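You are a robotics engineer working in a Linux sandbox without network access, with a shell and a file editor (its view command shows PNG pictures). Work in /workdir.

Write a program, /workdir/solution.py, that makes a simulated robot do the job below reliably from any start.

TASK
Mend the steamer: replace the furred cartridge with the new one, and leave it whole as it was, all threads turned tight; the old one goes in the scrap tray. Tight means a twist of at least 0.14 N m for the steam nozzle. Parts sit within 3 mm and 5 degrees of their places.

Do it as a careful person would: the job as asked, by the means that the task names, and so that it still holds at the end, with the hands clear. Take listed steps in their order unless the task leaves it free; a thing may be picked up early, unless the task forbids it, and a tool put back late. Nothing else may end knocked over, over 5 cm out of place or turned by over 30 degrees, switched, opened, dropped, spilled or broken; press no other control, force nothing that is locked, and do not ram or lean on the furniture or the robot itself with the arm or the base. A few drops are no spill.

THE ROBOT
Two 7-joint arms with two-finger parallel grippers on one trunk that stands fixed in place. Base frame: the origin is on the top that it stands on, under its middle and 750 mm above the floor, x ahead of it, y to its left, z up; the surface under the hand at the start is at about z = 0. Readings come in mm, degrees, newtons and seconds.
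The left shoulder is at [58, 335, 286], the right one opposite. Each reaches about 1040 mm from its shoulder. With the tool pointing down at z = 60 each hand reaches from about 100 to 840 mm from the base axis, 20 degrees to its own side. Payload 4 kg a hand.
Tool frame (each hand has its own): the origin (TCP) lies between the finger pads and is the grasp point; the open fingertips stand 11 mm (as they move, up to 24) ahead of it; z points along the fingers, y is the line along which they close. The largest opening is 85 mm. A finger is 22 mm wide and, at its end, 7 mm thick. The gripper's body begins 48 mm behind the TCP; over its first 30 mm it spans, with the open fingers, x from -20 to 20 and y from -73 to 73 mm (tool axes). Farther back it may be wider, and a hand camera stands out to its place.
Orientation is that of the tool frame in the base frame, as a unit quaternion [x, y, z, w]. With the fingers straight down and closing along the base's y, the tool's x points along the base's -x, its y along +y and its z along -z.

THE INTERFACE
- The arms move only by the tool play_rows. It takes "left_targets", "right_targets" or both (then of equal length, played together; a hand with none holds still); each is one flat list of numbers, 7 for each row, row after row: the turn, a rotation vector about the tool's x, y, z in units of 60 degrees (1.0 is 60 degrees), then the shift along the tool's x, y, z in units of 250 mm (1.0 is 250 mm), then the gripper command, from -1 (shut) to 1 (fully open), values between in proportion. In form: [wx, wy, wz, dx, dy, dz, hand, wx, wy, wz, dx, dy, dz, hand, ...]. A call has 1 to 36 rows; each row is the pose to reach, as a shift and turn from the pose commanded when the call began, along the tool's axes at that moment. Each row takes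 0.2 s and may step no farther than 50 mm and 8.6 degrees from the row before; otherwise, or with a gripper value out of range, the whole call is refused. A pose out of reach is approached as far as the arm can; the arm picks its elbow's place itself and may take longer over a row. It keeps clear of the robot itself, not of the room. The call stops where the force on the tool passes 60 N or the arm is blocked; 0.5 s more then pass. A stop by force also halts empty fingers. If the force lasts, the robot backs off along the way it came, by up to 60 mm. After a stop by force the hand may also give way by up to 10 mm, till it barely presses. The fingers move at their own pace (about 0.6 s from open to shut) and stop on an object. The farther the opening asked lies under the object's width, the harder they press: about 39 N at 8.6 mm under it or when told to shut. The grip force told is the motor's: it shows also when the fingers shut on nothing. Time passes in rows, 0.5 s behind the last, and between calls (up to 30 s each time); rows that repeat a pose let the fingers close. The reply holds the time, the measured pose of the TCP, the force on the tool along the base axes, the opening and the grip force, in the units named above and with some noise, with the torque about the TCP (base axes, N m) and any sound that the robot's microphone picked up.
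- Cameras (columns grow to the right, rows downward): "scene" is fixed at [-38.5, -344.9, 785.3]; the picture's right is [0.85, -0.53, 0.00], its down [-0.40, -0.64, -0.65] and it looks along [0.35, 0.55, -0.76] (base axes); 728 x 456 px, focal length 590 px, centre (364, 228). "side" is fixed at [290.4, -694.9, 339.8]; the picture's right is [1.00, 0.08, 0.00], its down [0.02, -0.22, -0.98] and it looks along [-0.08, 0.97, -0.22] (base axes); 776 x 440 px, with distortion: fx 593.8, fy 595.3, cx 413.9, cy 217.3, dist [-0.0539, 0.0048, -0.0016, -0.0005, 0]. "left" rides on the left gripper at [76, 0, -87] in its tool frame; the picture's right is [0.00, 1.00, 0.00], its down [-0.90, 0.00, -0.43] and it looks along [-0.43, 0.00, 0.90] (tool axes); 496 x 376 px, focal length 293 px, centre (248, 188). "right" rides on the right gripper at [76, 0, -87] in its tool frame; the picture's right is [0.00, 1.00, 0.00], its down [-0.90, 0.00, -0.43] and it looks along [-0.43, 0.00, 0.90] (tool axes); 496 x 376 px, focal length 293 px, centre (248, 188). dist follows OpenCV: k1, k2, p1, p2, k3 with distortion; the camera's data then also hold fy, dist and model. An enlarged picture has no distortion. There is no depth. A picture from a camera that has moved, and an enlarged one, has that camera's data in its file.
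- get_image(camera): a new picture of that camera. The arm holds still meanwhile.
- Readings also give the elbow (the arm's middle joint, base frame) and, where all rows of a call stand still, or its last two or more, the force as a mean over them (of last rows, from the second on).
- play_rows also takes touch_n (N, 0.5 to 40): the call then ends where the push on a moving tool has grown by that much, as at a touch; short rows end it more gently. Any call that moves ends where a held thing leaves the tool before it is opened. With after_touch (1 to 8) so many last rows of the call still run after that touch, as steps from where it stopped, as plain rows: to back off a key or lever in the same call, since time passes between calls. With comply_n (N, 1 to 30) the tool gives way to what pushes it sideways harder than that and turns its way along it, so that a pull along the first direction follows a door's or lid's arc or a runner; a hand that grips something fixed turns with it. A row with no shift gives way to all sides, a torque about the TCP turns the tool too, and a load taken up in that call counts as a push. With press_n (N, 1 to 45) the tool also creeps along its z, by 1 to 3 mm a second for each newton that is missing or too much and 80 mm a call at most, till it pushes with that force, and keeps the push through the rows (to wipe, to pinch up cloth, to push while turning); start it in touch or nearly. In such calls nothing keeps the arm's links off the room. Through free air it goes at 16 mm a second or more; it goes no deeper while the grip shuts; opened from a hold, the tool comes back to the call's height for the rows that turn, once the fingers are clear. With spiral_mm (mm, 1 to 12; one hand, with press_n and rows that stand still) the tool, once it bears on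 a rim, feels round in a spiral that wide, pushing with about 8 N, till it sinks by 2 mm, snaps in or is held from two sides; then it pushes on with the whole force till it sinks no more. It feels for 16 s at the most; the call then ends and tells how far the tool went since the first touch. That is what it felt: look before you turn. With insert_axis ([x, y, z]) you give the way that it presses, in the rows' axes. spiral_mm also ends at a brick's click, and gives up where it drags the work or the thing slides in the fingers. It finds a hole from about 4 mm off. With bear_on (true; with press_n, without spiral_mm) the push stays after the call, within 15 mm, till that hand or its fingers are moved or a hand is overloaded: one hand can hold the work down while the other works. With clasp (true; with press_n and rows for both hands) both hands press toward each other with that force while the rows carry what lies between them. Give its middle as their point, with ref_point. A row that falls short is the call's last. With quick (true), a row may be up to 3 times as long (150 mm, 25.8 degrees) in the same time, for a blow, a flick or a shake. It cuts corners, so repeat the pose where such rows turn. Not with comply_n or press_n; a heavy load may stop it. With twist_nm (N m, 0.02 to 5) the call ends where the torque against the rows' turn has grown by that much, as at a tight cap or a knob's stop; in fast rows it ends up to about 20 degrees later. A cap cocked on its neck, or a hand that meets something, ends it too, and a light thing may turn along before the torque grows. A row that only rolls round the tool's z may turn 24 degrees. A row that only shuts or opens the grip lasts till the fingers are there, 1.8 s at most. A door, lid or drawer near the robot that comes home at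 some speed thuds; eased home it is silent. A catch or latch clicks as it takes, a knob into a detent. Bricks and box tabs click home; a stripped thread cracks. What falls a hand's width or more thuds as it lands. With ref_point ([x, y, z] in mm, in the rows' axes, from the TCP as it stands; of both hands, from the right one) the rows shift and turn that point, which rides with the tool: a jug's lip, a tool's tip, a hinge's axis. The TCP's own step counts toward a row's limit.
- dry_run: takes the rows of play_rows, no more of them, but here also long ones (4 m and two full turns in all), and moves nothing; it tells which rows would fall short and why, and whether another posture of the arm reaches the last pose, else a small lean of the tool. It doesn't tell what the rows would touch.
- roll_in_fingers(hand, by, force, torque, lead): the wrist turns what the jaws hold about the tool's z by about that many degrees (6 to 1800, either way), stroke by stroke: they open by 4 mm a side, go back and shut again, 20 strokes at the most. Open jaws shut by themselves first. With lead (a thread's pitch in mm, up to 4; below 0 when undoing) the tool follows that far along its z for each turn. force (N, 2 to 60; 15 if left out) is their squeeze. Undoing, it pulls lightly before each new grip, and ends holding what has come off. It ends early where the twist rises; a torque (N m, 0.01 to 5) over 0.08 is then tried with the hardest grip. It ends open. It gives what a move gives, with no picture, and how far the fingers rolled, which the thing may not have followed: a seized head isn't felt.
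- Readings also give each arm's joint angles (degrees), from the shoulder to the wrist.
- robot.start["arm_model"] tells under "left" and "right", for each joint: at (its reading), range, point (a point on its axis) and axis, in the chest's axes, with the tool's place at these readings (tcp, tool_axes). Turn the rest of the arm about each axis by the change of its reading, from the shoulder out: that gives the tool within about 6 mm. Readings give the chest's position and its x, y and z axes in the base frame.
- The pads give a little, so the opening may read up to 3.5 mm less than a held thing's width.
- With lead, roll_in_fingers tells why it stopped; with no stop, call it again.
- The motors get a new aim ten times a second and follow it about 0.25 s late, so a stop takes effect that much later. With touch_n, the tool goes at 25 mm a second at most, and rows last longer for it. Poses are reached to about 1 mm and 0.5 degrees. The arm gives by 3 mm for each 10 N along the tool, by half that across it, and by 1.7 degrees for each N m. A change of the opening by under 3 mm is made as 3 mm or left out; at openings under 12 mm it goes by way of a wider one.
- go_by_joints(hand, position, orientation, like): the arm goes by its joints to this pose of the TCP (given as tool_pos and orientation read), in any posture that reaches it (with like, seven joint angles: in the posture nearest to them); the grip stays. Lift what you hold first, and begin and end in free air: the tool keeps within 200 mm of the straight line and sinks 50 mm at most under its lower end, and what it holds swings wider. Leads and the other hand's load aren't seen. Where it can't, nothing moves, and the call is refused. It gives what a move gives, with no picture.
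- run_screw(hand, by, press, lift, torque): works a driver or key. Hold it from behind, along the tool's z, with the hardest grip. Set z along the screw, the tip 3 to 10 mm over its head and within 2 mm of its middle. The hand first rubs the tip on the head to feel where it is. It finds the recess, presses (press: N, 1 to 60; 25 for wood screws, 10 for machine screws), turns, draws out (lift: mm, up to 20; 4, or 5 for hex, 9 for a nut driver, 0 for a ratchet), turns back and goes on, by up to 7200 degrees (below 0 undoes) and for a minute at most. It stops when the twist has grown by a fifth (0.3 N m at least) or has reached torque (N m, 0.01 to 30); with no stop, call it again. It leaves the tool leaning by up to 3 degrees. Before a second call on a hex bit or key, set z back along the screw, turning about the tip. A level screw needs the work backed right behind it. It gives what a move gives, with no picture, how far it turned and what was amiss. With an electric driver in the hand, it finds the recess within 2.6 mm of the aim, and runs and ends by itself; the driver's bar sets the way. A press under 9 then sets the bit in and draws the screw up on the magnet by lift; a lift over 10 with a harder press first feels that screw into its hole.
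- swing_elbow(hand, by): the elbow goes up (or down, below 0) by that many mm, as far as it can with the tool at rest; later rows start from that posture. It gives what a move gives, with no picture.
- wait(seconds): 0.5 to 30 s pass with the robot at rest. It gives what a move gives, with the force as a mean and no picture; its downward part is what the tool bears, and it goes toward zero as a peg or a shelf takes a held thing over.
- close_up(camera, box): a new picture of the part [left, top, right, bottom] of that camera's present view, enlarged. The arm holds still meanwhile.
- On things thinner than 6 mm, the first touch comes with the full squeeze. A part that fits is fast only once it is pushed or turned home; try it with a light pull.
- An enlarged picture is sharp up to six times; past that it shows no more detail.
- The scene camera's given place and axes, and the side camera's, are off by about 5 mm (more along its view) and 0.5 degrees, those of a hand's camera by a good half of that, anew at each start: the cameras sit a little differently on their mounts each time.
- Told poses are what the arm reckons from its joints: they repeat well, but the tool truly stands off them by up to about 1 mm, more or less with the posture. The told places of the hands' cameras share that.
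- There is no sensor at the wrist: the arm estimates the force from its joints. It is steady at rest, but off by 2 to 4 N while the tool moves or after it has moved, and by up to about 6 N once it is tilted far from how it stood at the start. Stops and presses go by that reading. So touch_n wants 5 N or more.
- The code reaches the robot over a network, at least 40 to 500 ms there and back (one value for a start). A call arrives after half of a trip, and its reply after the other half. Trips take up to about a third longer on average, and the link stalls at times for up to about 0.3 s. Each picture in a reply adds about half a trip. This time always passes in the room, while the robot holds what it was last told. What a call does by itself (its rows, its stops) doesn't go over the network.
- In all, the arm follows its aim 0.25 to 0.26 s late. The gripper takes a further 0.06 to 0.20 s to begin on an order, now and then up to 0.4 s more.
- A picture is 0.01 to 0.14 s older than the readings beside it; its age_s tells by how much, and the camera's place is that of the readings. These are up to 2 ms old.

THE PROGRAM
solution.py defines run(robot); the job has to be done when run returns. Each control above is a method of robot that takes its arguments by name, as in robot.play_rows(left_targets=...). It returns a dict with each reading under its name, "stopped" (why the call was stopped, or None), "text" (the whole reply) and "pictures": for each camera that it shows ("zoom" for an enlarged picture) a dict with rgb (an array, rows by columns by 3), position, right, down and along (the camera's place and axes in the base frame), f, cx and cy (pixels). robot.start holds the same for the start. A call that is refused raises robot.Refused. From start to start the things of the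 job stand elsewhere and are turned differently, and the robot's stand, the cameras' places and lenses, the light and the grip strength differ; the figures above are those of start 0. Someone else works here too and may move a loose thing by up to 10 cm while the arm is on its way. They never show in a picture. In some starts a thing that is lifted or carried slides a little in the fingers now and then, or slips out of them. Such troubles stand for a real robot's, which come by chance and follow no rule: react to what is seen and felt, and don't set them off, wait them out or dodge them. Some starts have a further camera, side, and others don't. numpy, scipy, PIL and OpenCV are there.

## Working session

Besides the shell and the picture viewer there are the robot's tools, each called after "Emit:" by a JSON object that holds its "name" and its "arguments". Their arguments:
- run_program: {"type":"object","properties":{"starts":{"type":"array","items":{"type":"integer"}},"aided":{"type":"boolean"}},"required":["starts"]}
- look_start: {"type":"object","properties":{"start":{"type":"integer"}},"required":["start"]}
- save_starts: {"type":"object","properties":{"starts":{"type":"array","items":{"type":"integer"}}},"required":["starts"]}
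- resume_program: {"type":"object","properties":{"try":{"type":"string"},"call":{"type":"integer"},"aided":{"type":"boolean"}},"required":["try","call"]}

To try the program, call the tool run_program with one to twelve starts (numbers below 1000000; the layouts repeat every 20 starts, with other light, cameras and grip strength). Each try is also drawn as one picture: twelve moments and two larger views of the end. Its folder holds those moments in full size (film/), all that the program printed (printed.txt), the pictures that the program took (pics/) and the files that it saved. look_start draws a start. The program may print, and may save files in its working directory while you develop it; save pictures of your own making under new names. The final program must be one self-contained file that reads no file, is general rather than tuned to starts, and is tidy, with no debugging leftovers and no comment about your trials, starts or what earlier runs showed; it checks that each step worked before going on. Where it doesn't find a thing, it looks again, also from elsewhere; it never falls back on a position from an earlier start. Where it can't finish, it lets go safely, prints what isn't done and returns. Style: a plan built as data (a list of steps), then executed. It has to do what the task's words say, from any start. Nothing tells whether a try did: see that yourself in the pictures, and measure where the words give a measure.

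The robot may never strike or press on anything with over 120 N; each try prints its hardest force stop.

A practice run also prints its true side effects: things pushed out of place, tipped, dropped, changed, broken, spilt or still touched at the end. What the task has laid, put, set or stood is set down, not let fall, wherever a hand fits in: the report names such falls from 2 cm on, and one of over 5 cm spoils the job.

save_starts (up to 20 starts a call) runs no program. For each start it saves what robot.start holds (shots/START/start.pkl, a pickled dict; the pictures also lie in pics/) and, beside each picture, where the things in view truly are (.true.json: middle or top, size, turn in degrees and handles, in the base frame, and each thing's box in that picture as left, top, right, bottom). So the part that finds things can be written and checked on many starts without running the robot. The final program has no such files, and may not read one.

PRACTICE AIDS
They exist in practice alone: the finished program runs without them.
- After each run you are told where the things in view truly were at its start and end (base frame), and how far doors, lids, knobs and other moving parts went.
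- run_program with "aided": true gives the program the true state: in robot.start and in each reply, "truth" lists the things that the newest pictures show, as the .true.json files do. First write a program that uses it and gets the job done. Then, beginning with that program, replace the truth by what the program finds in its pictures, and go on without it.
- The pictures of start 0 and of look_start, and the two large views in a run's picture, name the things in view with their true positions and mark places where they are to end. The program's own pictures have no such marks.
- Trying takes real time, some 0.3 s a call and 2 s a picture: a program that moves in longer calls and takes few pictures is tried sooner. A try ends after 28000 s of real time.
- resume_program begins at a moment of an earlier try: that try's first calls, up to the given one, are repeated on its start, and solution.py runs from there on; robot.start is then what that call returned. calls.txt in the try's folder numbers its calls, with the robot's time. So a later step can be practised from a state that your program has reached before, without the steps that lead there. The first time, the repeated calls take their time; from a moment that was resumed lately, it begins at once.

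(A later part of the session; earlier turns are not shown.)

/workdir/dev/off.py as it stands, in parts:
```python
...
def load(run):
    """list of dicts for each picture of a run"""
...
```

```bash
cd /workdir/dev; cat p2_view.py p3_find.py
```

```text
# ---------------------------------------------------------------- pictures

class View:
    """A picture, its camera, and the colour measures that tell the parts apart."""

    def __init__(self, picture, mount):
        self.rgb = cv2.GaussianBlur(picture["rgb"].astype(np.float32), (0, 0), 0.9)
        self.told_position = np.array(picture["position"], float)
        told = np.column_stack([picture["right"], picture["down"], picture["along"]])
        self.told_axes = Rotation.from_matrix(told).as_matrix()
        self.focal = float(picture["f"])
        self.centre = np.array([picture["cx"], picture["cy"]], float) - 0.5
        self.size = np.array(self.rgb.shape[1::-1])
        self.blocked = np.zeros(self.rgb.shape[:2], np.uint8)
        self.known_dots = {}
        red, green, blue = np.moveaxis(self.rgb, -1, 0)
        total = red + green + blue + 24
        blueness = (blue - red) / total
        self.measures = {"dark": -0.5 * np.log(total),
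                         "blue": 0.15 * np.tanh((blueness - np.median(blueness)) / 0.15),
                         "yellow": (np.minimum(red, green) - blue) / total,
                         "red": (red - np.maximum(green, blue)) / total}
        self.correct(mount)

    def correct(self, mount):
        """Applies the shift and turn by which the camera sits off its told place."""
        self.position = self.told_position + self.told_axes @ mount[:3]
        self.axes = self.told_axes @ turn(mount[3:])

    def project(self, points):
        local = (np.asarray(points) - self.position) @ self.axes
        return self.centre + self.focal * local[..., :2] / np.maximum(local[..., 2:], 1.0)

    def on_level(self, pixels, z):
        flat = (np.asarray(pixels, float) - self.centre) / self.focal
        ray = np.concatenate([flat, np.ones_like(flat[..., :1])], -1) @ self.axes.T
        return self.position + ray * (z - self.position[2]) / np.minimum(ray[..., 2:], -1e-3)

    def scale(self, point):
        """Pixels to the mm at a point."""
        return self.focal / max(float((point - self.position) @ self.axes[:, 2]), 1.0)

    def hull(self, points):
        """Those points that make up the silhouette of them all, and their pixels."""
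        pixels = self.project(points).astype(np.float32)
        order = cv2.convexHull(pixels, returnPoints=False).ravel()
        return points[order], pixels[order]

    def block(self, points):
        """Leaves out of account what the convex body of these points covers."""
        outline = np.clip(self.hull(points)[1], -20000, 20000)
        cv2.fillConvexPoly(self.blocked, np.round(outline).astype(np.int32), 1)

    def shows(self, points):
        pixels = self.project(points)
        inside = ((pixels >= 4) & (pixels < self.size - 5)).all(-1)
        return inside & (self.sample(self.blocked, pixels, order=0) == 0)

    def dots(self, size):
        """The middles of the spots that are darker than all that lies this far round them."""
        if size not in self.known_dots:
            dark = cv2.GaussianBlur(self.measures["dark"], (0, 0), size / 7)
            ring = cv2.circle(np.zeros((2 * size + 1,) * 2, np.uint8), (size, size), size, 1)
            depth = dark - cv2.dilate(dark, ring) - 0.025
            labels, count = ndimage.label((depth > 0) & (self.blocked == 0))
            middles = ndimage.center_of_mass(depth, labels, range(1, count + 1))
            self.known_dots[size] = np.reshape(middles, (-1, 2))[:, ::-1]
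        return self.known_dots[size]

    @staticmethod
    def sample(image, pixels, order=1):
        where = [pixels[..., 1], pixels[..., 0]]
        return ndimage.map_coordinates(image, where, order=order, mode="nearest")


Match = namedtuple("Match", "points normals pixels expected")


class Shape:
    """A convex round body, as (radius, height) rings, and the measure it stands out in."""

    def __init__(self, measure, contrast, rings):
        self.measure, self.contrast, self.points = measure, contrast, circles(rings)
        self.radius = max(radius for radius, _ in rings)
        self.middle = 0.5 * (rings[0][1] + rings[-1][1])

    def outline(self, view, pose, count=90):
        """Points spread along the silhouette, with its outward normals in the picture."""
        points, pixels = view.hull(pose.place(self.points))
        sides = np.roll(pixels, -1, 0) - pixels
        lengths = np.linalg.norm(sides, axis=1) + 1e-9
        ends = np.cumsum(lengths)
        along = (np.arange(count) + 0.5) / count * ends[-1]
        side = np.searchsorted(ends, along)
        share = (1 - (ends[side] - along) / lengths[side])[:, None]
        spread = points[side] * (1 - share) + np.roll(points, -1, 0)[side] * share
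        normals = sides[side][:, ::-1] * [1, -1] / lengths[side, None]
        outward = np.sign(((pixels[side] - pixels.mean(0)) * normals).sum(1))
        return spread, normals * outward[:, None]

    def match(self, view, pose, reach):
        """Pairs points of the silhouette with the edges within reach of them."""
        points, normals = self.outline(view, pose)
        shown = view.shows(points)
        points, normals = points[shown], normals[shown]
        span = int(np.clip(reach * view.scale(pose.at(self.middle)), 3, 60))
        steps = np.arange(-span - 2, span + 3)
        pixels = view.project(points)
        values = view.sample(view.measures[self.measure],
                             pixels[:, None] + steps[:, None] * normals[:, None])
        drop = 0.5 * (values[:, :-4] + values[:, 1:-3] - values[:, 3:-1] - values[:, 4:])
        drop *= 1 - 0.3 * (steps[2:-2] / span) ** 2
        best = np.clip(drop.argmax(1), 1, 2 * span - 1)
        before, peak, after = (drop[np.arange(len(best)), best + step] for step in (-1, 0, 1))
        shift = best - span + 0.5 * (after - before) / np.maximum(2 * peak - before - after, 1e-6)
        found = (peak > 0.5 * self.contrast) & (peak >= before) & (peak >= after)
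        edges = pixels + shift[:, None] * normals
        return Match(points[found], normals[found], edges[found], max(len(points), 30))


class Holes:
    """Circles of small dark holes in a ball round the foot, as (radius, height, number)."""

    def __init__(self, rings, steps=180):
        self.points = circles([ring[:2] for ring in rings], steps)
        self.shares = np.repeat([ring[2] / steps for ring in rings], steps)

    def match(self, view, pose, reach):
        """Pairs the dots in the picture with the nearest points of the circles."""
        points = pose.place(self.points)
        outward, sight = points - pose.foot, view.position - points
        facing = (outward * sight).sum(1) > 0.25 * np.linalg.norm(
            outward, axis=1) * np.linalg.norm(sight, axis=1)
        shown = facing & view.shows(points)
        scale = view.scale(pose.at(50))
        dots = view.dots(int(np.clip(3.6 * scale + 1.5, 2, 25)))
        if not shown.any():
            return Match(points[:0], dots[:0], dots[:0], 25)
        gaps, nearest = cKDTree(view.project(points[shown])).query(dots)
        near = gaps < (reach + 1) * scale
        points = points[shown][nearest[near]]
        along = view.project(points + 0.01 * np.cross(pose.axis, points - pose.foot))
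        along -= view.project(points)
        normals = along[:, ::-1] * [1, -1] / np.linalg.norm(along, axis=1)[:, None]
        return Match(points, normals, dots[near], max(self.shares[shown].sum(), 25))


# ---------------------------------------------------------------- the steamer's parts

class Part:
    """A part: how it looks, the room it takes, where it is held and where it belongs."""

    def __init__(self, name, shapes, profile, seat_z=0.0, grip_at=0.0, width=0.0,
                 tilts=(90, 55), peek=(40, 0, 0)):
        self.name, self.shapes, self.middle = name, shapes, shapes[0].middle
        self.radius, self.length = np.max(profile, axis=0)
        shares = np.arange(0, len(profile) - 0.9, 1 / 8)
        self.surface = circles(np.column_stack(
            [np.interp(shares, range(len(profile)), column) for column in zip(*profile)]), 48)
        self.seat_z = seat_z        # its foot over the table in the whole steamer
        self.grip_at = grip_at      # the grasp point over its foot
        self.width = width          # between the fingers
        self.tilts = tilts          # how it may lie or lean when it does not stand
        self.peek = np.array(peek)  # where, in tool axes, the camera sees past it when held


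PLATE_Z, NECK_Z = 60.0, 72.0
NOZZLE_LOOSE_Z, THREAD_LEAD = 67.5, 3.0 / 360
TRAY_SIDES, TRAY_RIM_Z, TRAY_FLOOR_Z = (100.0, 120.0), 30.0, 4.0

NECK = Shape("yellow", 0.04, [(22.7, 63), (22.7, 70), (21.6, NECK_Z)])
KNOB = Shape("dark", 0.12, [(15.7, 84.5), (15.7, 85.3), (13.9, 103), (13.1, 105.1), (11, 106)])
DOME_HOLES = Holes([(38.6, 78.2, 12), (54.3, 69.2, 18), (67.4, 57, 22), (77.2, 40.5, 26)])
NOZZLE_BODY = Shape("dark", 0.08, [(25.8, 0), (27.6, 1.6), (27.6, 39.2), (25.8, 44.7), (5, 45.6)])
NOZZLE_TIP = Shape("yellow", 0.04, [(4.5, 46.5), (4.2, 52)])
CARTRIDGE_RINGS = [(16.2, 0), (17.2, 2.2), (17.2, 67.7), (15.6, 70)]
CARTRIDGE_PROFILE = [(17, 0), (17, 70), (0, 70)]

BASE = Part("base", [NECK], [(95, 0), (95, 52), (80, PLATE_Z), (23, PLATE_Z), (23, NECK_Z)])
DOME = Part("dome", [KNOB, DOME_HOLES], [(85.5, 0), (77, 41), (54, 70), (16, 86), (14, 106)],
            seat_z=52.0, grip_at=110.0, width=27.0, tilts=(22, 45), peek=(0, 165, 0))
NOZZLE = Part("nozzle", [NOZZLE_BODY, NOZZLE_TIP], [(27.5, 0), (27.5, 43), (4, 51)],
              seat_z=PLATE_Z, grip_at=34.0, width=54.5, tilts=(90, 55, 20))
OLD = Part("old cartridge", [Shape("yellow", 0.04, CARTRIDGE_RINGS)], CARTRIDGE_PROFILE,
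           seat_z=27.0, grip_at=70.0, width=34.0)
NEW = Part("new cartridge", [Shape("blue", 0.05, CARTRIDGE_RINGS)], CARTRIDGE_PROFILE,
           seat_z=27.0, grip_at=70.0, width=34.0)


# ---------------------------------------------------------------- finding things

def leeway(shifts, turns=(0, 0, 0), axes=np.eye(3)):
    """How far a pose may be off along and about each of the axes, as rows for fit."""
    rows = np.diag([*shifts, *turns]) @ np.kron(np.eye(2), axes.T)
    return rows[rows.any(1)]


ON_LEVEL = leeway((20, 20, 0))
UPRIGHT = leeway((20, 20, 20))
ANY_WAY = leeway((20, 20, 20), (20, 20, 20))


def fit(view, shapes, pose, freedom, reaches=(7, 4, 2, 1)):
    """Moves a pose till the shapes lie on what the view shows.

    Returns the pose and its quality: the share of the shapes that the view bears out.
    """
    start, pivot, amounts = pose, shapes[0].middle, np.zeros(len(freedom))

    def posed(values):
        change = values @ freedom
        axis = turn(change[3:]) @ start.axis
        return Pose(start.at(pivot) + change[:3] - pivot * axis, axis)

    def misses(values):
        trial = posed(values)
        moved = trial.foot + (points - pose.foot) @ turn(swing(pose.axis, trial.axis)).T
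        return ((view.project(moved) - pixels) * normals).sum(1) / view.scale(pose.at(pivot))

    def cost(values, soft):
        off = misses(values)
        return np.append(np.sign(off) * soft * np.sqrt(np.log1p((off / soft) ** 2)), 0.3 * values)

    for reach in reaches:
        matches = [shape.match(view, pose, reach) for shape in shapes]
        points, normals, pixels = (np.vstack(column) for column in list(zip(*matches))[:3])
        if len(points) < 15:
            return pose, 0.0
        amounts = least_squares(cost, amounts, args=[0.2 * reach], max_nfev=12, ftol=1e-3).x
        left_over, pose = misses(amounts), posed(amounts)
    borne_out = np.abs(left_over) < max(0.7, 0.8 / view.scale(pose.at(pivot)))
    groups = np.split(borne_out, np.cumsum([len(match.points) for match in matches])[:-1])
    shares = [min(group.sum() / match.expected, 1) for group, match in zip(groups, matches)]
    return pose, float(np.mean(shares) + np.min(shares)) / 2


def best(fits):
    return max(fits, key=lambda entry: entry[1])


def blobs(view, measure, contrast):
    """The convex outlines of the patches that stand out in a measure, at several levels."""
    values = np.where(view.blocked > 0, -np.inf, view.measures[measure])
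    lowest, highest = np.percentile(values[view.blocked == 0], [50, 99.95])
    for threshold in np.linspace(lowest + contrast, max(highest, lowest + contrast), 8)[:-1]:
        mask = cv2.morphologyEx((values > threshold).astype(np.uint8), cv2.MORPH_OPEN,
                                np.ones((3, 3), np.uint8))
        for contour in cv2.findContours(mask, cv2.RETR_LIST, cv2.CHAIN_APPROX_SIMPLE)[0]:
            if cv2.contourArea(contour) > 60:
                yield cv2.convexHull(contour)[:, 0].astype(np.float32)


def guesses(view, part, levels, any_way):
    """Poses of a part, on the given levels, that cover a patch of its colour; best first."""
    shape, scored = part.shapes[0], []
    for blob, z in itertools.product(blobs(view, shape.measure, shape.contrast), levels):
        middle, sides, angle = cv2.minAreaRect(
            view.on_level(blob, z + shape.middle)[:, :2].astype(np.float32))
        if not 1.2 * shape.radius < min(sides) < 3.2 * shape.radius:
            continue
        poses = [Pose(at_height(middle, z))]
        if any_way:
            for bearing, tilt in itertools.product(range(0, 360, 45), np.radians(part.tilts)):
                axis = np.sin(tilt) * level(angle + bearing) + np.cos(tilt) * UP
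                height = z + part.radius * np.sin(tilt) + shape.middle * np.cos(tilt)
                centre = view.on_level(view.project(at_height(middle, z + shape.middle)), height)
                poses.append(Pose(centre - shape.middle * axis, axis))
        for pose in poses:
            model = view.hull(pose.place(shape.points[::4]))[1]
            both = cv2.intersectConvexConvex(blob, model)[0]
            scored.append((both / (cv2.contourArea(blob) + cv2.contourArea(model) - both), pose))
    kept = []
    for overlap, pose in sorted(scored, key=lambda entry: -entry[0]):
        if overlap > 0.55 and not any(np.linalg.norm(pose.foot - other.foot) < 12 for other in kept):
            kept.append(pose)
    return kept


def spot(view, part, levels, any_way):
    """The pose of a part that a close view bears out best, and its quality."""
    found = (None, 0.0)
    for pose in guesses(view, part, levels, any_way)[:40]:
        found = best([found, fit(view, part.shapes, pose, ANY_WAY if any_way else ON_LEVEL)])
        if found[1] > 0.85:
            break
    return found


def stripes_down(view, pose):
    """The new cartridge's pose with its foot at the end that the white stripes are nearer."""
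    def blueness(heights):
        points = pose.place(circles([(NEW.radius, height) for height in heights]))
        outward = points - pose.foot - np.outer((points - pose.foot) @ pose.axis, pose.axis)
        sight = view.position - points
        facing = (outward * sight).sum(1) > 0.15 * NEW.radius * np.linalg.norm(sight, axis=1)
        seen = points[facing & view.shows(points)]
        return view.sample(view.measures["blue"], view.project(seen)).mean() if len(seen) else None

    heights = np.arange(17, 28, 2)
    low, high = blueness(heights), blueness(NEW.length - heights)
    if low is None or high is None:
        return pose.flipped(NEW.length) if pose.axis[2] < 0 else pose
    return pose.flipped(NEW.length) if low > high else pose


def spot_tray(view):
    """The corners of the red tray's rim, or None."""
    best, least = None, 22.0
    for blob in blobs(view, "red", 0.08):
        box = cv2.minAreaRect(view.on_level(blob, TRAY_RIM_Z)[:, :2].astype(np.float32))
        miss = np.abs(np.sort(box[1]) - TRAY_SIDES).max()
        if miss < least:
            best, least = np.array([at_height(xy, TRAY_RIM_Z) for xy in cv2.boxPoints(box)]), miss
    return best


def bare_table(view, places, tolerance):
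    """For each place on the table, how far it lies from anything that the view shows there."""
    smooth = np.log(cv2.GaussianBlur(view.rgb, (0, 0), 1.0) + 8)
    slope = np.linalg.norm(np.gradient(smooth, axis=(0, 1)), axis=0).max(-1)
    busy = cv2.dilate((slope > tolerance).astype(np.uint8), np.ones((3, 3), np.uint8))
    cell, origin = 4.0, np.array([-100.0, -700.0])
    grid = np.zeros((225, 350, 3))
    grid[..., :2] = origin + cell * np.moveaxis(np.indices(grid.shape[:2]), 0, -1)
    bare = view.shows(grid) & (view.sample(busy, view.project(grid), order=0) == 0)
    room = cell * ndimage.distance_transform_edt(bare)
    return view.sample(room, ((places[:, :2] - origin) / cell)[:, ::-1])


def camera_mount(sightings, height):
    """How the camera sits off its told place, from views of one point from several sides.

    Returns that mount, the point, and the most by which a view disagrees with them.
    """
    pixels = [view.project(point) for view, point in sightings]
    middle = at_height(np.mean([point for _, point in sightings], axis=0), height)
    spread = np.array([2, 2, 3, 0.3, 0.3, 0.3, 30, 30])

    def misses(values):
        point, parts = middle + at_height(values[6:], 0), []
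        for (view, _), pixel in zip(sightings, pixels):
            view.correct(values[:6])
            parts.append((view.project(point) - pixel) / view.scale(point))
        return np.concatenate(parts)

    values = least_squares(lambda v: np.append(misses(v) / 0.15, v / spread), np.zeros(8)).x
    return values[:6], middle + at_height(values[6:], 0), np.abs(misses(values)).max()
```

View /workdir/start0/pics/000_scene.png

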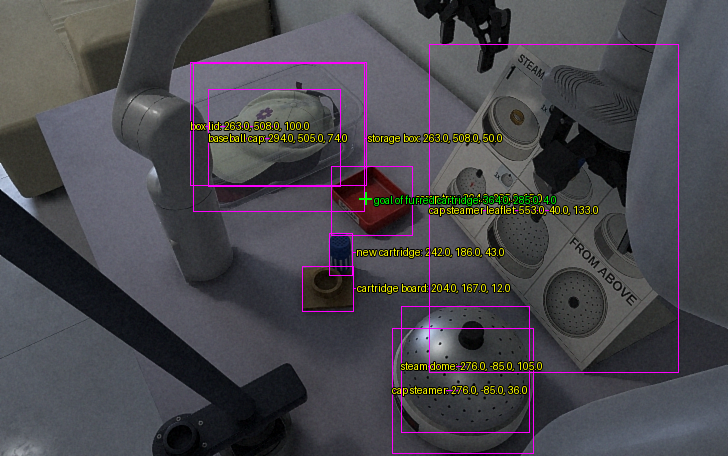

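```bash
cd /workdir; ls; ls -d tries/* runs/* 2>/dev/null | tail -15; cat dev/off.py dev/ed.py dev/sm.py dev/lg.sh
```

```text
dev
pics
runs
shots
solution.py
start0
runs/013_start0
runs/014_start0
runs/015_start0
runs/015_start3
runs/016_start0
runs/016_start1
runs/016_start10
runs/016_start11
runs/016_start14
runs/016_start2
runs/016_start4
runs/016_start5
runs/016_start6
runs/016_start8
runs/016_start9
"""offline helpers"""
import pickle,glob,time,sys,os
_d=os.path.dirname(os.path.abspath(__file__))
exec(''.join(open(_d+'/'+f).read() for f in ('p1_geometry.py','p2_view.py','p3_find.py','p4_arm.py','p5_job.py')))
np.set_printoptions(precision=2,suppress=True,linewidth=200)
def load(run):
    """list of dicts for each picture of a run"""
    d=f'{_d}/../runs/{run}'
    start,rec=pickle.load(open(d+'/rec.pkl','rb'))
    import re as _re
    log=open(d+'/log.txt').read()
    mounts=[np.array(m.split(),float) for m in _re.findall(r'MOUNT \[([^\]]*)\]',log)]
    out=[];last=start;truth={};n=1
    for control,kw,r,where in rec:
        n+=1
        if 'left_tool_pos' in r: last=r
        for t in r.get('truth') or []:
            if 'centre' in t and 'size' in t: truth[t['name']]=t
        if control in('get_image','close_up'):
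            h=kw['camera']; pic=r['pictures']['zoom' if control=='close_up' else h]
            mount=(mounts[0] if h=='right' else mounts[-1]) if mounts else np.zeros(6)
            out.append(dict(n=n,where=where,pic=pic,hand=h,p=np.array(last[h+'_tool_pos']),R=Rotation.from_quat(last[h+'_orientation']).as_matrix(),w=last[h+'_grip_width'],truth=dict(truth),mount=mount,zoom=control=='close_up'))
    return out
def mk(e):
    v=View(e['pic'],e['mount'])
    for b in finger_boxes(e['w']): v.block(e['p']+corners(b+[[-1],[1]])@e['R'].T)
    return v
def draw(v,items=(),text='',pts=None):
    im=(255*(v.rgb/255)**0.6).astype(np.uint8)[:,:,::-1].copy()
    im[v.blocked>0,2]=np.minimum(im[v.blocked>0,2],215)+40
    for shapes,pose in items:
      for sh in shapes:
        if type(sh) is Holes:
          for p in v.project(sh.match(v,pose,1).points): cv2.circle(im,tuple(np.round(p*8).astype(int)),9,(0,255,0),-1,shift=3)
        else:
          for p in v.project(sh.outline(v,pose,40)[0]): cv2.circle(im,tuple(np.round(np.clip(p,-1e4,1e4)*8).astype(int)),7,(0,255,0),-1,shift=3)
    if pts is not None:
        for p in pts: cv2.circle(im,tuple(np.round(p*8).astype(int)),10,(0,255,255),-1,shift=3)
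    cv2.putText(im,str(text),(4,14),0,0.5,(0,255,255),1)
    return im
def sheet(ims,cols=3,f=1.0):
    ims=[cv2.resize(i,(int(496*f),int(376*f)),interpolation=cv2.INTER_AREA) for i in ims]
    while len(ims)%cols: ims.append(ims[0]*0)
    cv2.imwrite('/tmp/a.png',np.vstack([np.hstack(ims[k:k+cols]) for k in range(0,len(ims),cols)]))
def sub(f,*pairs):
    s=open(f).read()
    for a,b in zip(pairs[::2],pairs[1::2]):
        assert s.count(a)==1,(s.count(a),a)
        s=s.replace(a,b)
    open(f,'w').write(s)
def between(f,start,end,new):
    s=open(f).read(); assert s.count(start)==1,(s.count(start),start)
    a=s.index(start); b=s.index(end,a+1)
    open(f,'w').write(s[:a]+new+s[b:])
"""sm.py RUNNO: one short summary for each try of a run"""
import glob,sys,re,os
import numpy as np
for d in sorted(glob.glob(f'/workdir/runs/{sys.argv[1]}_start*'),key=lambda s:int(s.split('start')[-1])):
    L=open(d+'/log.txt').read().split('\n'); out=[]
    def F(l): return np.array(re.search(r'F=\[([^\]]*)\]',l).group(1).split(),float)
    pull=[F(l)[2] for l in L if 'scrap>pick_up ' in l and 'F=' in l][:1]
    lat=[np.hypot(*F(l)[:2]) for l in L if 'wind>roll' in l and 'F=' in l] or [0]
    tw=[l.split()[1] for l in L if 'TWIST' in l]
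    pr=[f"{float(l.split()[1]):.1f}" for l in L if 'PROUD' in l]
    yaw=re.findall(r'(?:MOUNT|SIGHT base).*yaw=(-?\d+)','\n'.join(L))
    t=re.findall(r' t=([\d.]+)','\n'.join(L))[-1]
    print(os.path.basename(d),'t',t,'pull',*pull,'lat %.1f'%max(lat),'tw',*tw[-4:],'proud',*pr,'yaw',*yaw[:1],*yaw[-1:],'spiral' if any('spiral_mm' in l for l in L) else '','HO' if any('hand_over' in l for l in L) else '',*re.findall(r'heard: (\w+)','\n'.join(L)))
    n=''
    for l in L:
        if l[:1]=='#': n=l.split()[0]
        if 'TROUBLE' in l or 'Error' in l: print('    ',n,l[:150].replace('!!!!! TROUBLE',''))
#!/bin/bash
# lg.sh RUN [from [to [width]]]: the log without routine moves
f=/workdir/runs/$1/log.txt
awk -v a=${2:-0} -v b=${3:-99999} '/^#[0-9]/{n=substr($1,2)+0} n>=a&&n<=b' $f | grep -v "^  dry.*every row\| pic " | sed -e "s/the commanded pose[^']*//; s/the force on the tool changed by as much as was asked/TOUCH/; s/stopped in row \([0-9]*\) ([a-z]* hand)/row\1/; s/  */ /g; s/[a-z_>]*>\([a-z_]*>[a-z_]*\) /\1 /" | cut -c1-${4:-230}
```

```bash
cd /workdir; python dev/sm.py 016 | uniq -f1 | head -60; grep -n "go_by_joints" runs/016_*/log.txt | cut -c1-200 | head -5; grep "dry" runs/016_start1/log.txt | grep -v "every row" | cut -c1-230 | awk '{k=$2 $NF; if(c[k]++<2)print}' | head -20
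```

```text
016_start0 t 446.7 pull -9.2 lat 4.8 tw 0.07 0.3 0.54 0.73 proud -2.2 yaw -104 -104   pop snap
016_start1 t 363.1 pull -9.1 lat 4.3 tw proud yaw -120 -120   pop
     #35  the dome has slipped out of the fingers
     #154  the right arm falls short
     #189  the steamer does not stay where it was seen
     #209  no hand can get at the new cartridge
     #248  the steamer does not stay where it was seen
     #268  no hand can get at the new cartridge
016_start2 t 184.9 pull lat 0.0 tw proud yaw  
     #39  the steamer does not stay where it was seen
016_start4 t 221.5 pull lat 0.0 tw proud yaw  
     #55  the steamer does not stay where it was seen
016_start5 t 190.6 pull lat 0.0 tw proud yaw  
     #41  the steamer does not stay where it was seen
016_start6 t 401.8 pull -7.1 lat 5.6 tw proud yaw -102 -102  HO pop
     #167  something is in the way
016_start8 t 202.1 pull lat 0.0 tw proud yaw  
     #39  the steamer does not stay where it was seen
016_start9 t 223.2 pull -15.6 lat 4.0 tw proud yaw -131 -131   pop
     #104  there is no room to set down the old cartridge
016_start10 t 195.8 pull lat 0.0 tw proud yaw  
     #39  the steamer does not stay where it was seen
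016_start11 t 503.6 pull -8.5 lat 4.4 tw 0.2 0.24 0.23 0.23 proud 0.4 yaw -86 -86   pop snap
016_start14 t 555.9 pull -10.0 lat 3.6 tw -0.04 0.02 0.27 0.71 proud 14.1 4.6 -1.9 yaw -103 -103  HO pop snap
     #148  the steamer does not stay where it was seen
runs/016_start6/log.txt:161:#136 go_by_joints time_s: 272.6
  dry insert>over_steamer>pick_up>grasp>line_up>choose>reaches left hand would fall short: row 7, 8 (row 7: joint 4 at its end (1 is at the shoulder); short by 24.0 mm and 10.0 degrees; no clear posture reaches th
  dry insert>over_steamer>pick_up>grasp>line_up>choose>reaches left hand would fall short: row 7, 8 (row 7: joint 4 at its end (1 is at the shoulder); short by 65.0 mm and 26.0 degrees; no clear posture reaches th
  dry insert>over_steamer>pick_up>grasp>line_up>choose>reaches left hand would fall short: row 6, 7 (row 6: joint 4 at its end (1 is at the shoulder); short by 22.0 mm and 0.0 degrees; no clear posture reaches the
  dry insert>over_steamer>pick_up>grasp>line_up>choose>reaches left hand would fall short: row 6, 7 (row 6: joint 4 at its end (1 is at the shoulder); short by 63.0 mm and 3.0 degrees; no clear posture reaches the
```

```bash
cd /workdir; python - <<'E'
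import json,glob,numpy as np
for s in range(20):
    T={}
    for f in glob.glob(f'shots/{s}/**/*.true.json',recursive=True)+glob.glob(f'pics/*start{s}_*.true.json'):
        d=json.load(open(f)); d=d if isinstance(d,list) else d.get('things',d)
        for t in d:
            if 'centre' in t and 'size' in t: T[t['name']]=t
    g=lambda n: np.array(T[n]['centre'][:2]).round().astype(int) if n in T else None
    tr=g('scrap tray'); nw=g('new cartridge')
    f=lambda p:(p.tolist(),int(np.hypot(p[0]-58,p[1]+335)),int(np.hypot(p[0]-58,p[1]-335))) if p is not None else None
    print(s,'steamer',g('cap steamer'),'tray',f(tr),'new',f(nw),T.get('new cartridge',{}).get('tilt'),'leaflet',g('cap steamer leaflet'),T.get('cap steamer leaflet',{}).get('yaw'))
print(T.get('cap steamer leaflet'))
E
```

```text
0 steamer [276 -85] tray ([364, 285], 691, 310) new ([242, 186], 552, 236) 0 leaflet [553  40] -94.0
1 steamer [196 -19] tray ([315, 299], 684, 259) new ([116, 237], 574, 113) 90 leaflet [558  91] -90.0
2 steamer [261  -8] tray ([360, 241], 650, 316) new ([243, 222], 586, 216) 0 leaflet [562 100] -87.0
3 steamer [257 -61] tray ([367, 302], 707, 310) new ([294, 150], 539, 299) 90 leaflet [567  41] -93.0
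4 steamer [313 -14] tray ([368, 268], 678, 317) new ([256, 244], 611, 217) 0 leaflet [569  14] -88.0
5 steamer [275 -15] tray ([356, 299], 700, 300) new ([226, 261], 619, 183) 0 leaflet [542  64] -90.0
6 steamer [226  10] tray ([358, 285], 688, 304) new ([252, 169], 540, 255) 90 leaflet [570 -23] -94.0
7 steamer [295 -56] tray ([377, 274], 687, 324) new ([192, 238], 588, 165) 0 leaflet [558 -30] -96.0
8 steamer [248 -69] tray ([370, 256], 668, 321) new ([299, 211], 596, 271) 54 leaflet [542  85] -91.0
9 steamer [230  21] tray ([356, 359], 755, 298) new ([184, 339], 685, 126) 0 leaflet [571 150] -86.0
10 steamer [330  21] tray ([341, 272], 669, 289) new ([121, 244], 582, 110) 90 leaflet [563  71] -91.0
11 steamer [268 -17] tray ([377, 283], 695, 323) new ([247, 246], 610, 208) 0 leaflet [568   9] -92.0
12 steamer [317 -69] tray ([336, 242], 640, 293) new ([188, 111], 464, 258) 90 leaflet [560  15] -90.0
13 steamer [216 -55] tray ([358, 294], 696, 302) new ([201, 205], 558, 193) 0 leaflet [550  30] -94.0
14 steamer [234  -9] tray ([356, 256], 661, 308) new ([188, 118], 471, 252) 90 leaflet [556  34] -84.0
15 steamer [250 -19] tray ([349, 267], 668, 298) new ([169, 238], 583, 147) 0 leaflet [555  10] -92.0
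16 steamer [291 -40] tray ([346, 290], 688, 291) new ([237, 292], 652, 184) 90 leaflet [546  98] -95.0
17 steamer [281 -43] tray ([370, 255], 667, 322) new ([264, 249], 619, 223) 0 leaflet [547   1] -88.0
18 steamer [245 -17] tray ([307, 303], 684, 251) new ([254, 120], 495, 290) 90 leaflet [569 -20] -95.0
19 steamer [233 -83] tray ([340, 298], 692, 284) new ([227, 298], 655, 173) 90 leaflet [543 -15] -90.0
{'name': 'cap steamer leaflet', 'centre': [543.0, -15.0, 133.0], 'size': [420.0, 193.0, 265.0], 'yaw': -90.0, 'tilt': 0, 'foot_top_z': [0.0, 265.0], 'box': [0, 140, 238, 376]}
```

```bash
cd /workdir; dev/lg.sh 016_start1 150 156 260; echo ...; dev/lg.sh 016_start1 186 212 200 | head -50; sed -n 161,166p runs/016_start6/log.txt | cut -c1-250
```

```text
 SIGHT old cartridge True 2 0.98 0.99 [314.74 299.52 39.41] tilt=0.0 TRUE c=[315.0, 299.0, 39.0] tilt=0 yaw=-119.0
===== push the new cartridge home
#153 travel>rise r t=218.9 p=[315.4 298.2 149.9] e=[-0.11 -0.07 -0.09] y=-112 l=[ 0.45 -0.25] F=[ 0.1 0.4 -0.9] Tz=-0.06 w=56.4 q7=3 
#154 line_up>travel r t=222.5 p=[176.7 252.7 150.1] e=[28.93 10.12 0.11] y=-16 l=[-0.79 11.59] F=[-1.6 -0.8 -0.5] Tz=-0.02 w=56.4 q7=86 ['right hand out of reach, approached as far as the arm can: row 15 (row 15: the arm would meet the other arm; short by 10.0
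!!!!! TROUBLE the right arm falls short
===== draw back
#155 recover r t=224.1 p=[187.1 253.3 199.7] e=[ 0.36 -0.08 0.62] y=-16 l=[-0.77 11.7 ] F=[-1.4 0.4 -0.9] Tz=0.04 w=56.4 q7=86 
#156 recover>rest l t=224.8 p=[329.3 620. 380.2] e=[-0.7 0. 0.2] y=-133 l=[-0.21 -0.09] F=[ 1.3 -1. -0.7] Tz=0.04 w=85.3 q7=9 
===== push the new cartridge home
...
 SIGHT base False 2 0.27 0.37 TRUE c=[196.0, -19.0, 36.0] tilt=0 yaw=-120.0
#187 find>search l t=269.5 p=[334. -19.8 415.3] e=[-1. 0.2 0.3] y=-0 l=[ 0.02 22.01] F=[-0.3 -0.1 -2.4] Tz=0.01 w=85.3 q7=112 
 SIGHT base True 2 0.62 0.62 [200.36 -21.84 36. ] tilt=0.0 TRUE c=[196.0, -19.0, 36.0] tilt=0 yaw=-120.0
!!!!! TROUBLE the steamer does not stay where it was seen
===== draw back
#190 recover>rest r t=270.5 p=[ 330.8 -619.7 379.5] e=[ 0.8 0.3 -0.5] y=133 l=[-0.05 -0.11] F=[-0.3 1.4 1. ] Tz=-0.03 w=56.4 q7=12 
===== push the new cartridge home
 dry choose>reaches left hand would fall short: row 7, 8 (row 7: joint 4 at its end (1 is at the shoulder); short by 24.0 mm and 10.0 degrees; no clear posture reaches th
 dry choose>reaches left hand would fall short: row 7, 8 (row 7: joint 4 at its end (1 is at the shoulder); short by 65.0 mm and 26.0 degrees; no clear posture reaches th
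 dry choose>reaches left hand would fall short: row 6, 7 (row 6: joint 4 at its end (1 is at the shoulder); short by 22.0 mm and 0.0 degrees; no clear posture reaches the
 dry choose>reaches left hand would fall short: row 6, 7 (row 6: joint 4 at its end (1 is at the shoulder); short by 63.0 mm and 3.0 degrees; no clear posture reaches the
 dry choose>reaches left hand would fall short: row 7, 8 (row 7: joint 4 at its end (1 is at the shoulder); short by 21.0 mm and 9.0 degrees; no clear posture reaches the
 dry choose>reaches left hand would fall short: row 7, 8 (row 7: joint 4 at its end (1 is at the shoulder); short by 66.0 mm and 26.0 degrees; no clear posture reaches th
 dry choose>reaches left hand would fall short: row 7, 8 (row 7: joint 4 at its end (1 is at the shoulder); short by 67.0 mm and 27.0 degrees; no clear posture reaches th
 dry choose>reaches left hand would fall short: row 6, 7 (row 6: joint 4 at its end (1 is at the shoulder); short by 18.0 mm and 0.0 degrees; no clear posture reaches the
 dry choose>reaches left hand would fall short: row 6, 7 (row 6: joint 4 at its end (1 is at the shoulder); short by 65.0 mm and 3.0 degrees; no clear posture reaches the
 dry choose>reaches left hand would fall short: row 7, 8 (row 7: joint 4 at its end (1 is at the shoulder); short by 68.0 mm and 27.0 degrees; no clear posture reaches th
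 dry choose>reaches left hand would fall short: row 6, 7 (row 6: joint 4 at its end (1 is at the shoulder); short by 66.0 mm and 3.0 degrees; no clear posture reaches the
 dry choose>reaches left hand would fall short: row 6, 7 (row 6: joint 4 at its end (1 is at the shoulder); short by 67.0 mm and 3.0 degrees; no clear posture reaches the
#205 line_up>travel l t=277.7 p=[171.8 243.2 149.7] e=[-0.09 0.28 -0.67] y=-175 l=[-3.08 30.51] F=[ 1. -2.4 -0.9] Tz=-0.05 w=56.4 q7=-16 
#206 travel>feel l t=280.9 p=[172.1 242.6 87.5] e=[ 0.21 -0.32 -0.1 ] y=-175 l=[-3.02 30.49] F=[ 1.4 -1.7 1. ] Tz=-0.04 w=56.4 q7=-16 {'touch_n': 10.0} 
 SIGHT new cartridge True 1 0.91 0.91 [109.41 243.5 12.84] tilt=91.7 TRUE c=[116.0, 237.0, 17.0] tilt=90 yaw=-85.0
#208 change_arms>rest l t=283.6 p=[171.7 242.5 330.6] e=[-0.23 -0.36 0.6 ] y=-175 l=[-3.11 30.05] F=[ 1.9 -0.4 -2.3] Tz=-0.05 w=56.4 q7=-18 
#209 change_arms>rest l t=287.7 p=[330.8 618.5 381.1] e=[ 0.8 -1.5 1.1] y=-133 l=[-0.06 -0.15] F=[ 0.6 -1.9 -2.2] Tz=0.09 w=56.4 q7=5 
!!!!! TROUBLE no hand can get at the new cartridge
===== draw back
#210 recover>rest l t=289.4 p=[330.2 620.3 379.8] e=[ 0.2 0.3 -0.2] y=-133 l=[-0.06 -0.15] F=[ 0.3 -1.9 -0.9] Tz=0.11 w=56.4 q7=5 
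===== push the new cartridge home
 SIGHT new cartridge False 7 0.47 0.49 TRUE c=[116.0, 237.0, 17.0] tilt=90 yaw=-85.0
#136 go_by_joints time_s: 272.6
left_tool_pos: [329.5, 619.2, 380.2]
left_orientation: [0.918, 0.396, 0.0, 0.001]
left_contact_force: [-2.1, 0.0, 0.4]
left_wrist_torque: [0.12, -0.43, -0.04]
left_grip_width: 85.3
```

```bash
cd /workdir; python - <<'E'
import pickle,numpy as np
np.set_printoptions(precision=0,suppress=True,linewidth=200)
for run in ('016_start14','016_start6','016_start1'):
    st,rec=pickle.load(open(f'runs/{run}/rec.pkl','rb'))
    print(run)
    for i,(c,kw,r,w) in enumerate(rec):
        if 'left_tool_pos' in r and w.endswith('rest') and (i+1==len(rec) or not rec[i+1][3].endswith('rest')):
            h='left' if 'left_targets' in kw else 'right'
            print(' ',i,h,np.array(r[h+'_tool_pos']),np.array(r[h+'_joint angles']),np.array(r[h+'_elbow']))
E
```

```text
016_start14
  1 left [330. 620. 380.] [-16.  13.  41.  81.  -8.  90.  10.] [151. 364. 695.]
  121 right [ 331. -620.  380.] [  5.  21.  76.  82. -20.  93.  23.] [ 215. -327.  677.]
  147 right [ 331. -620.  381.] [  5.  20.  76.  82. -20.  92.  22.] [ 214. -327.  678.]
  176 left [330. 621. 380.] [-96.  36. -93.  79.  37. 100. -37.] [ 23. 572. 628.]
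  340 right [ 330. -620.  380.] [-94.  40. -98.  78.  41. 104. -41.] [  28. -595.  611.]
016_start6
  0 left [330. 620. 380.] [-15.  13.  43.  81.  -9.  90.  10.] [153. 362. 695.]
  118 right [ 330. -620.  382.] [ 80. -39.  80.  82.  39. 103. -40.] [  25. -588.  617.]
  133 left [330. 619. 380.] [ 81. -41.  77.  82.  42. 105. -42.] [ 27. 602. 605.]
  161 right [ 331. -620.  379.] [-94.  40. -97.  79.  41. 103. -41.] [  27. -594.  612.]
  167 right [ 330. -620.  379.] [-94.  40. -98.  79.  41. 103. -41.] [  27. -593.  613.]
  172 right [ 330. -620.  379.] [-94.  40. -97.  79.  41. 103. -41.] [  27. -593.  613.]
  177 right [ 330. -620.  379.] [-94.  40. -97.  79.  41. 103. -41.] [  27. -593.  613.]
  182 right [ 330. -620.  379.] [-94.  40. -97.  79.  41. 103. -41.] [  27. -593.  613.]
  187 right [ 330. -620.  379.] [-94.  40. -97.  79.  41. 103. -41.] [  27. -593.  613.]
  205 left [332. 620. 381.] [ 81. -39.  80.  82.  40. 103. -40.] [ 29. 588. 617.]
016_start1
  1 left [329. 620. 380.] [-18.  12.  39.  81.  -8.  89.   9.] [147. 365. 696.]
  36 left [329. 620. 380.] [-18.  12.  38.  81.  -8.  89.   9.] [147. 365. 696.]
  54 left [329. 620. 380.] [-18.  12.  38.  81.  -8.  89.   9.] [147. 365. 696.]
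  154 left [329. 620. 380.] [-18.  12.  38.  81.  -8.  89.   9.] [147. 365. 696.]
  161 right [ 331. -620.  380.] [-10.  13.  49.  82. -10.  89.  12.] [ 160. -355.  694.]
  188 right [ 331. -620.  380.] [-10.  14.  49.  82. -10.  89.  12.] [ 160. -355.  694.]
  208 left [330. 620. 380.] [-31.  11.  21.  81.  -4.  88.   5.] [130. 378. 698.]
  221 right [ 330. -620.  380.] [ -0.  17.  65.  82. -15.  91.  17.] [ 189. -340.  686.]
  247 right [ 331. -619.  380.] [ -0.  17.  65.  82. -15.  91.  17.] [ 187. -339.  687.]
  268 right [ 331. -619.  380.] [ -0.  17.  65.  82. -15.  91.  17.] [ 187. -339.  687.]
```

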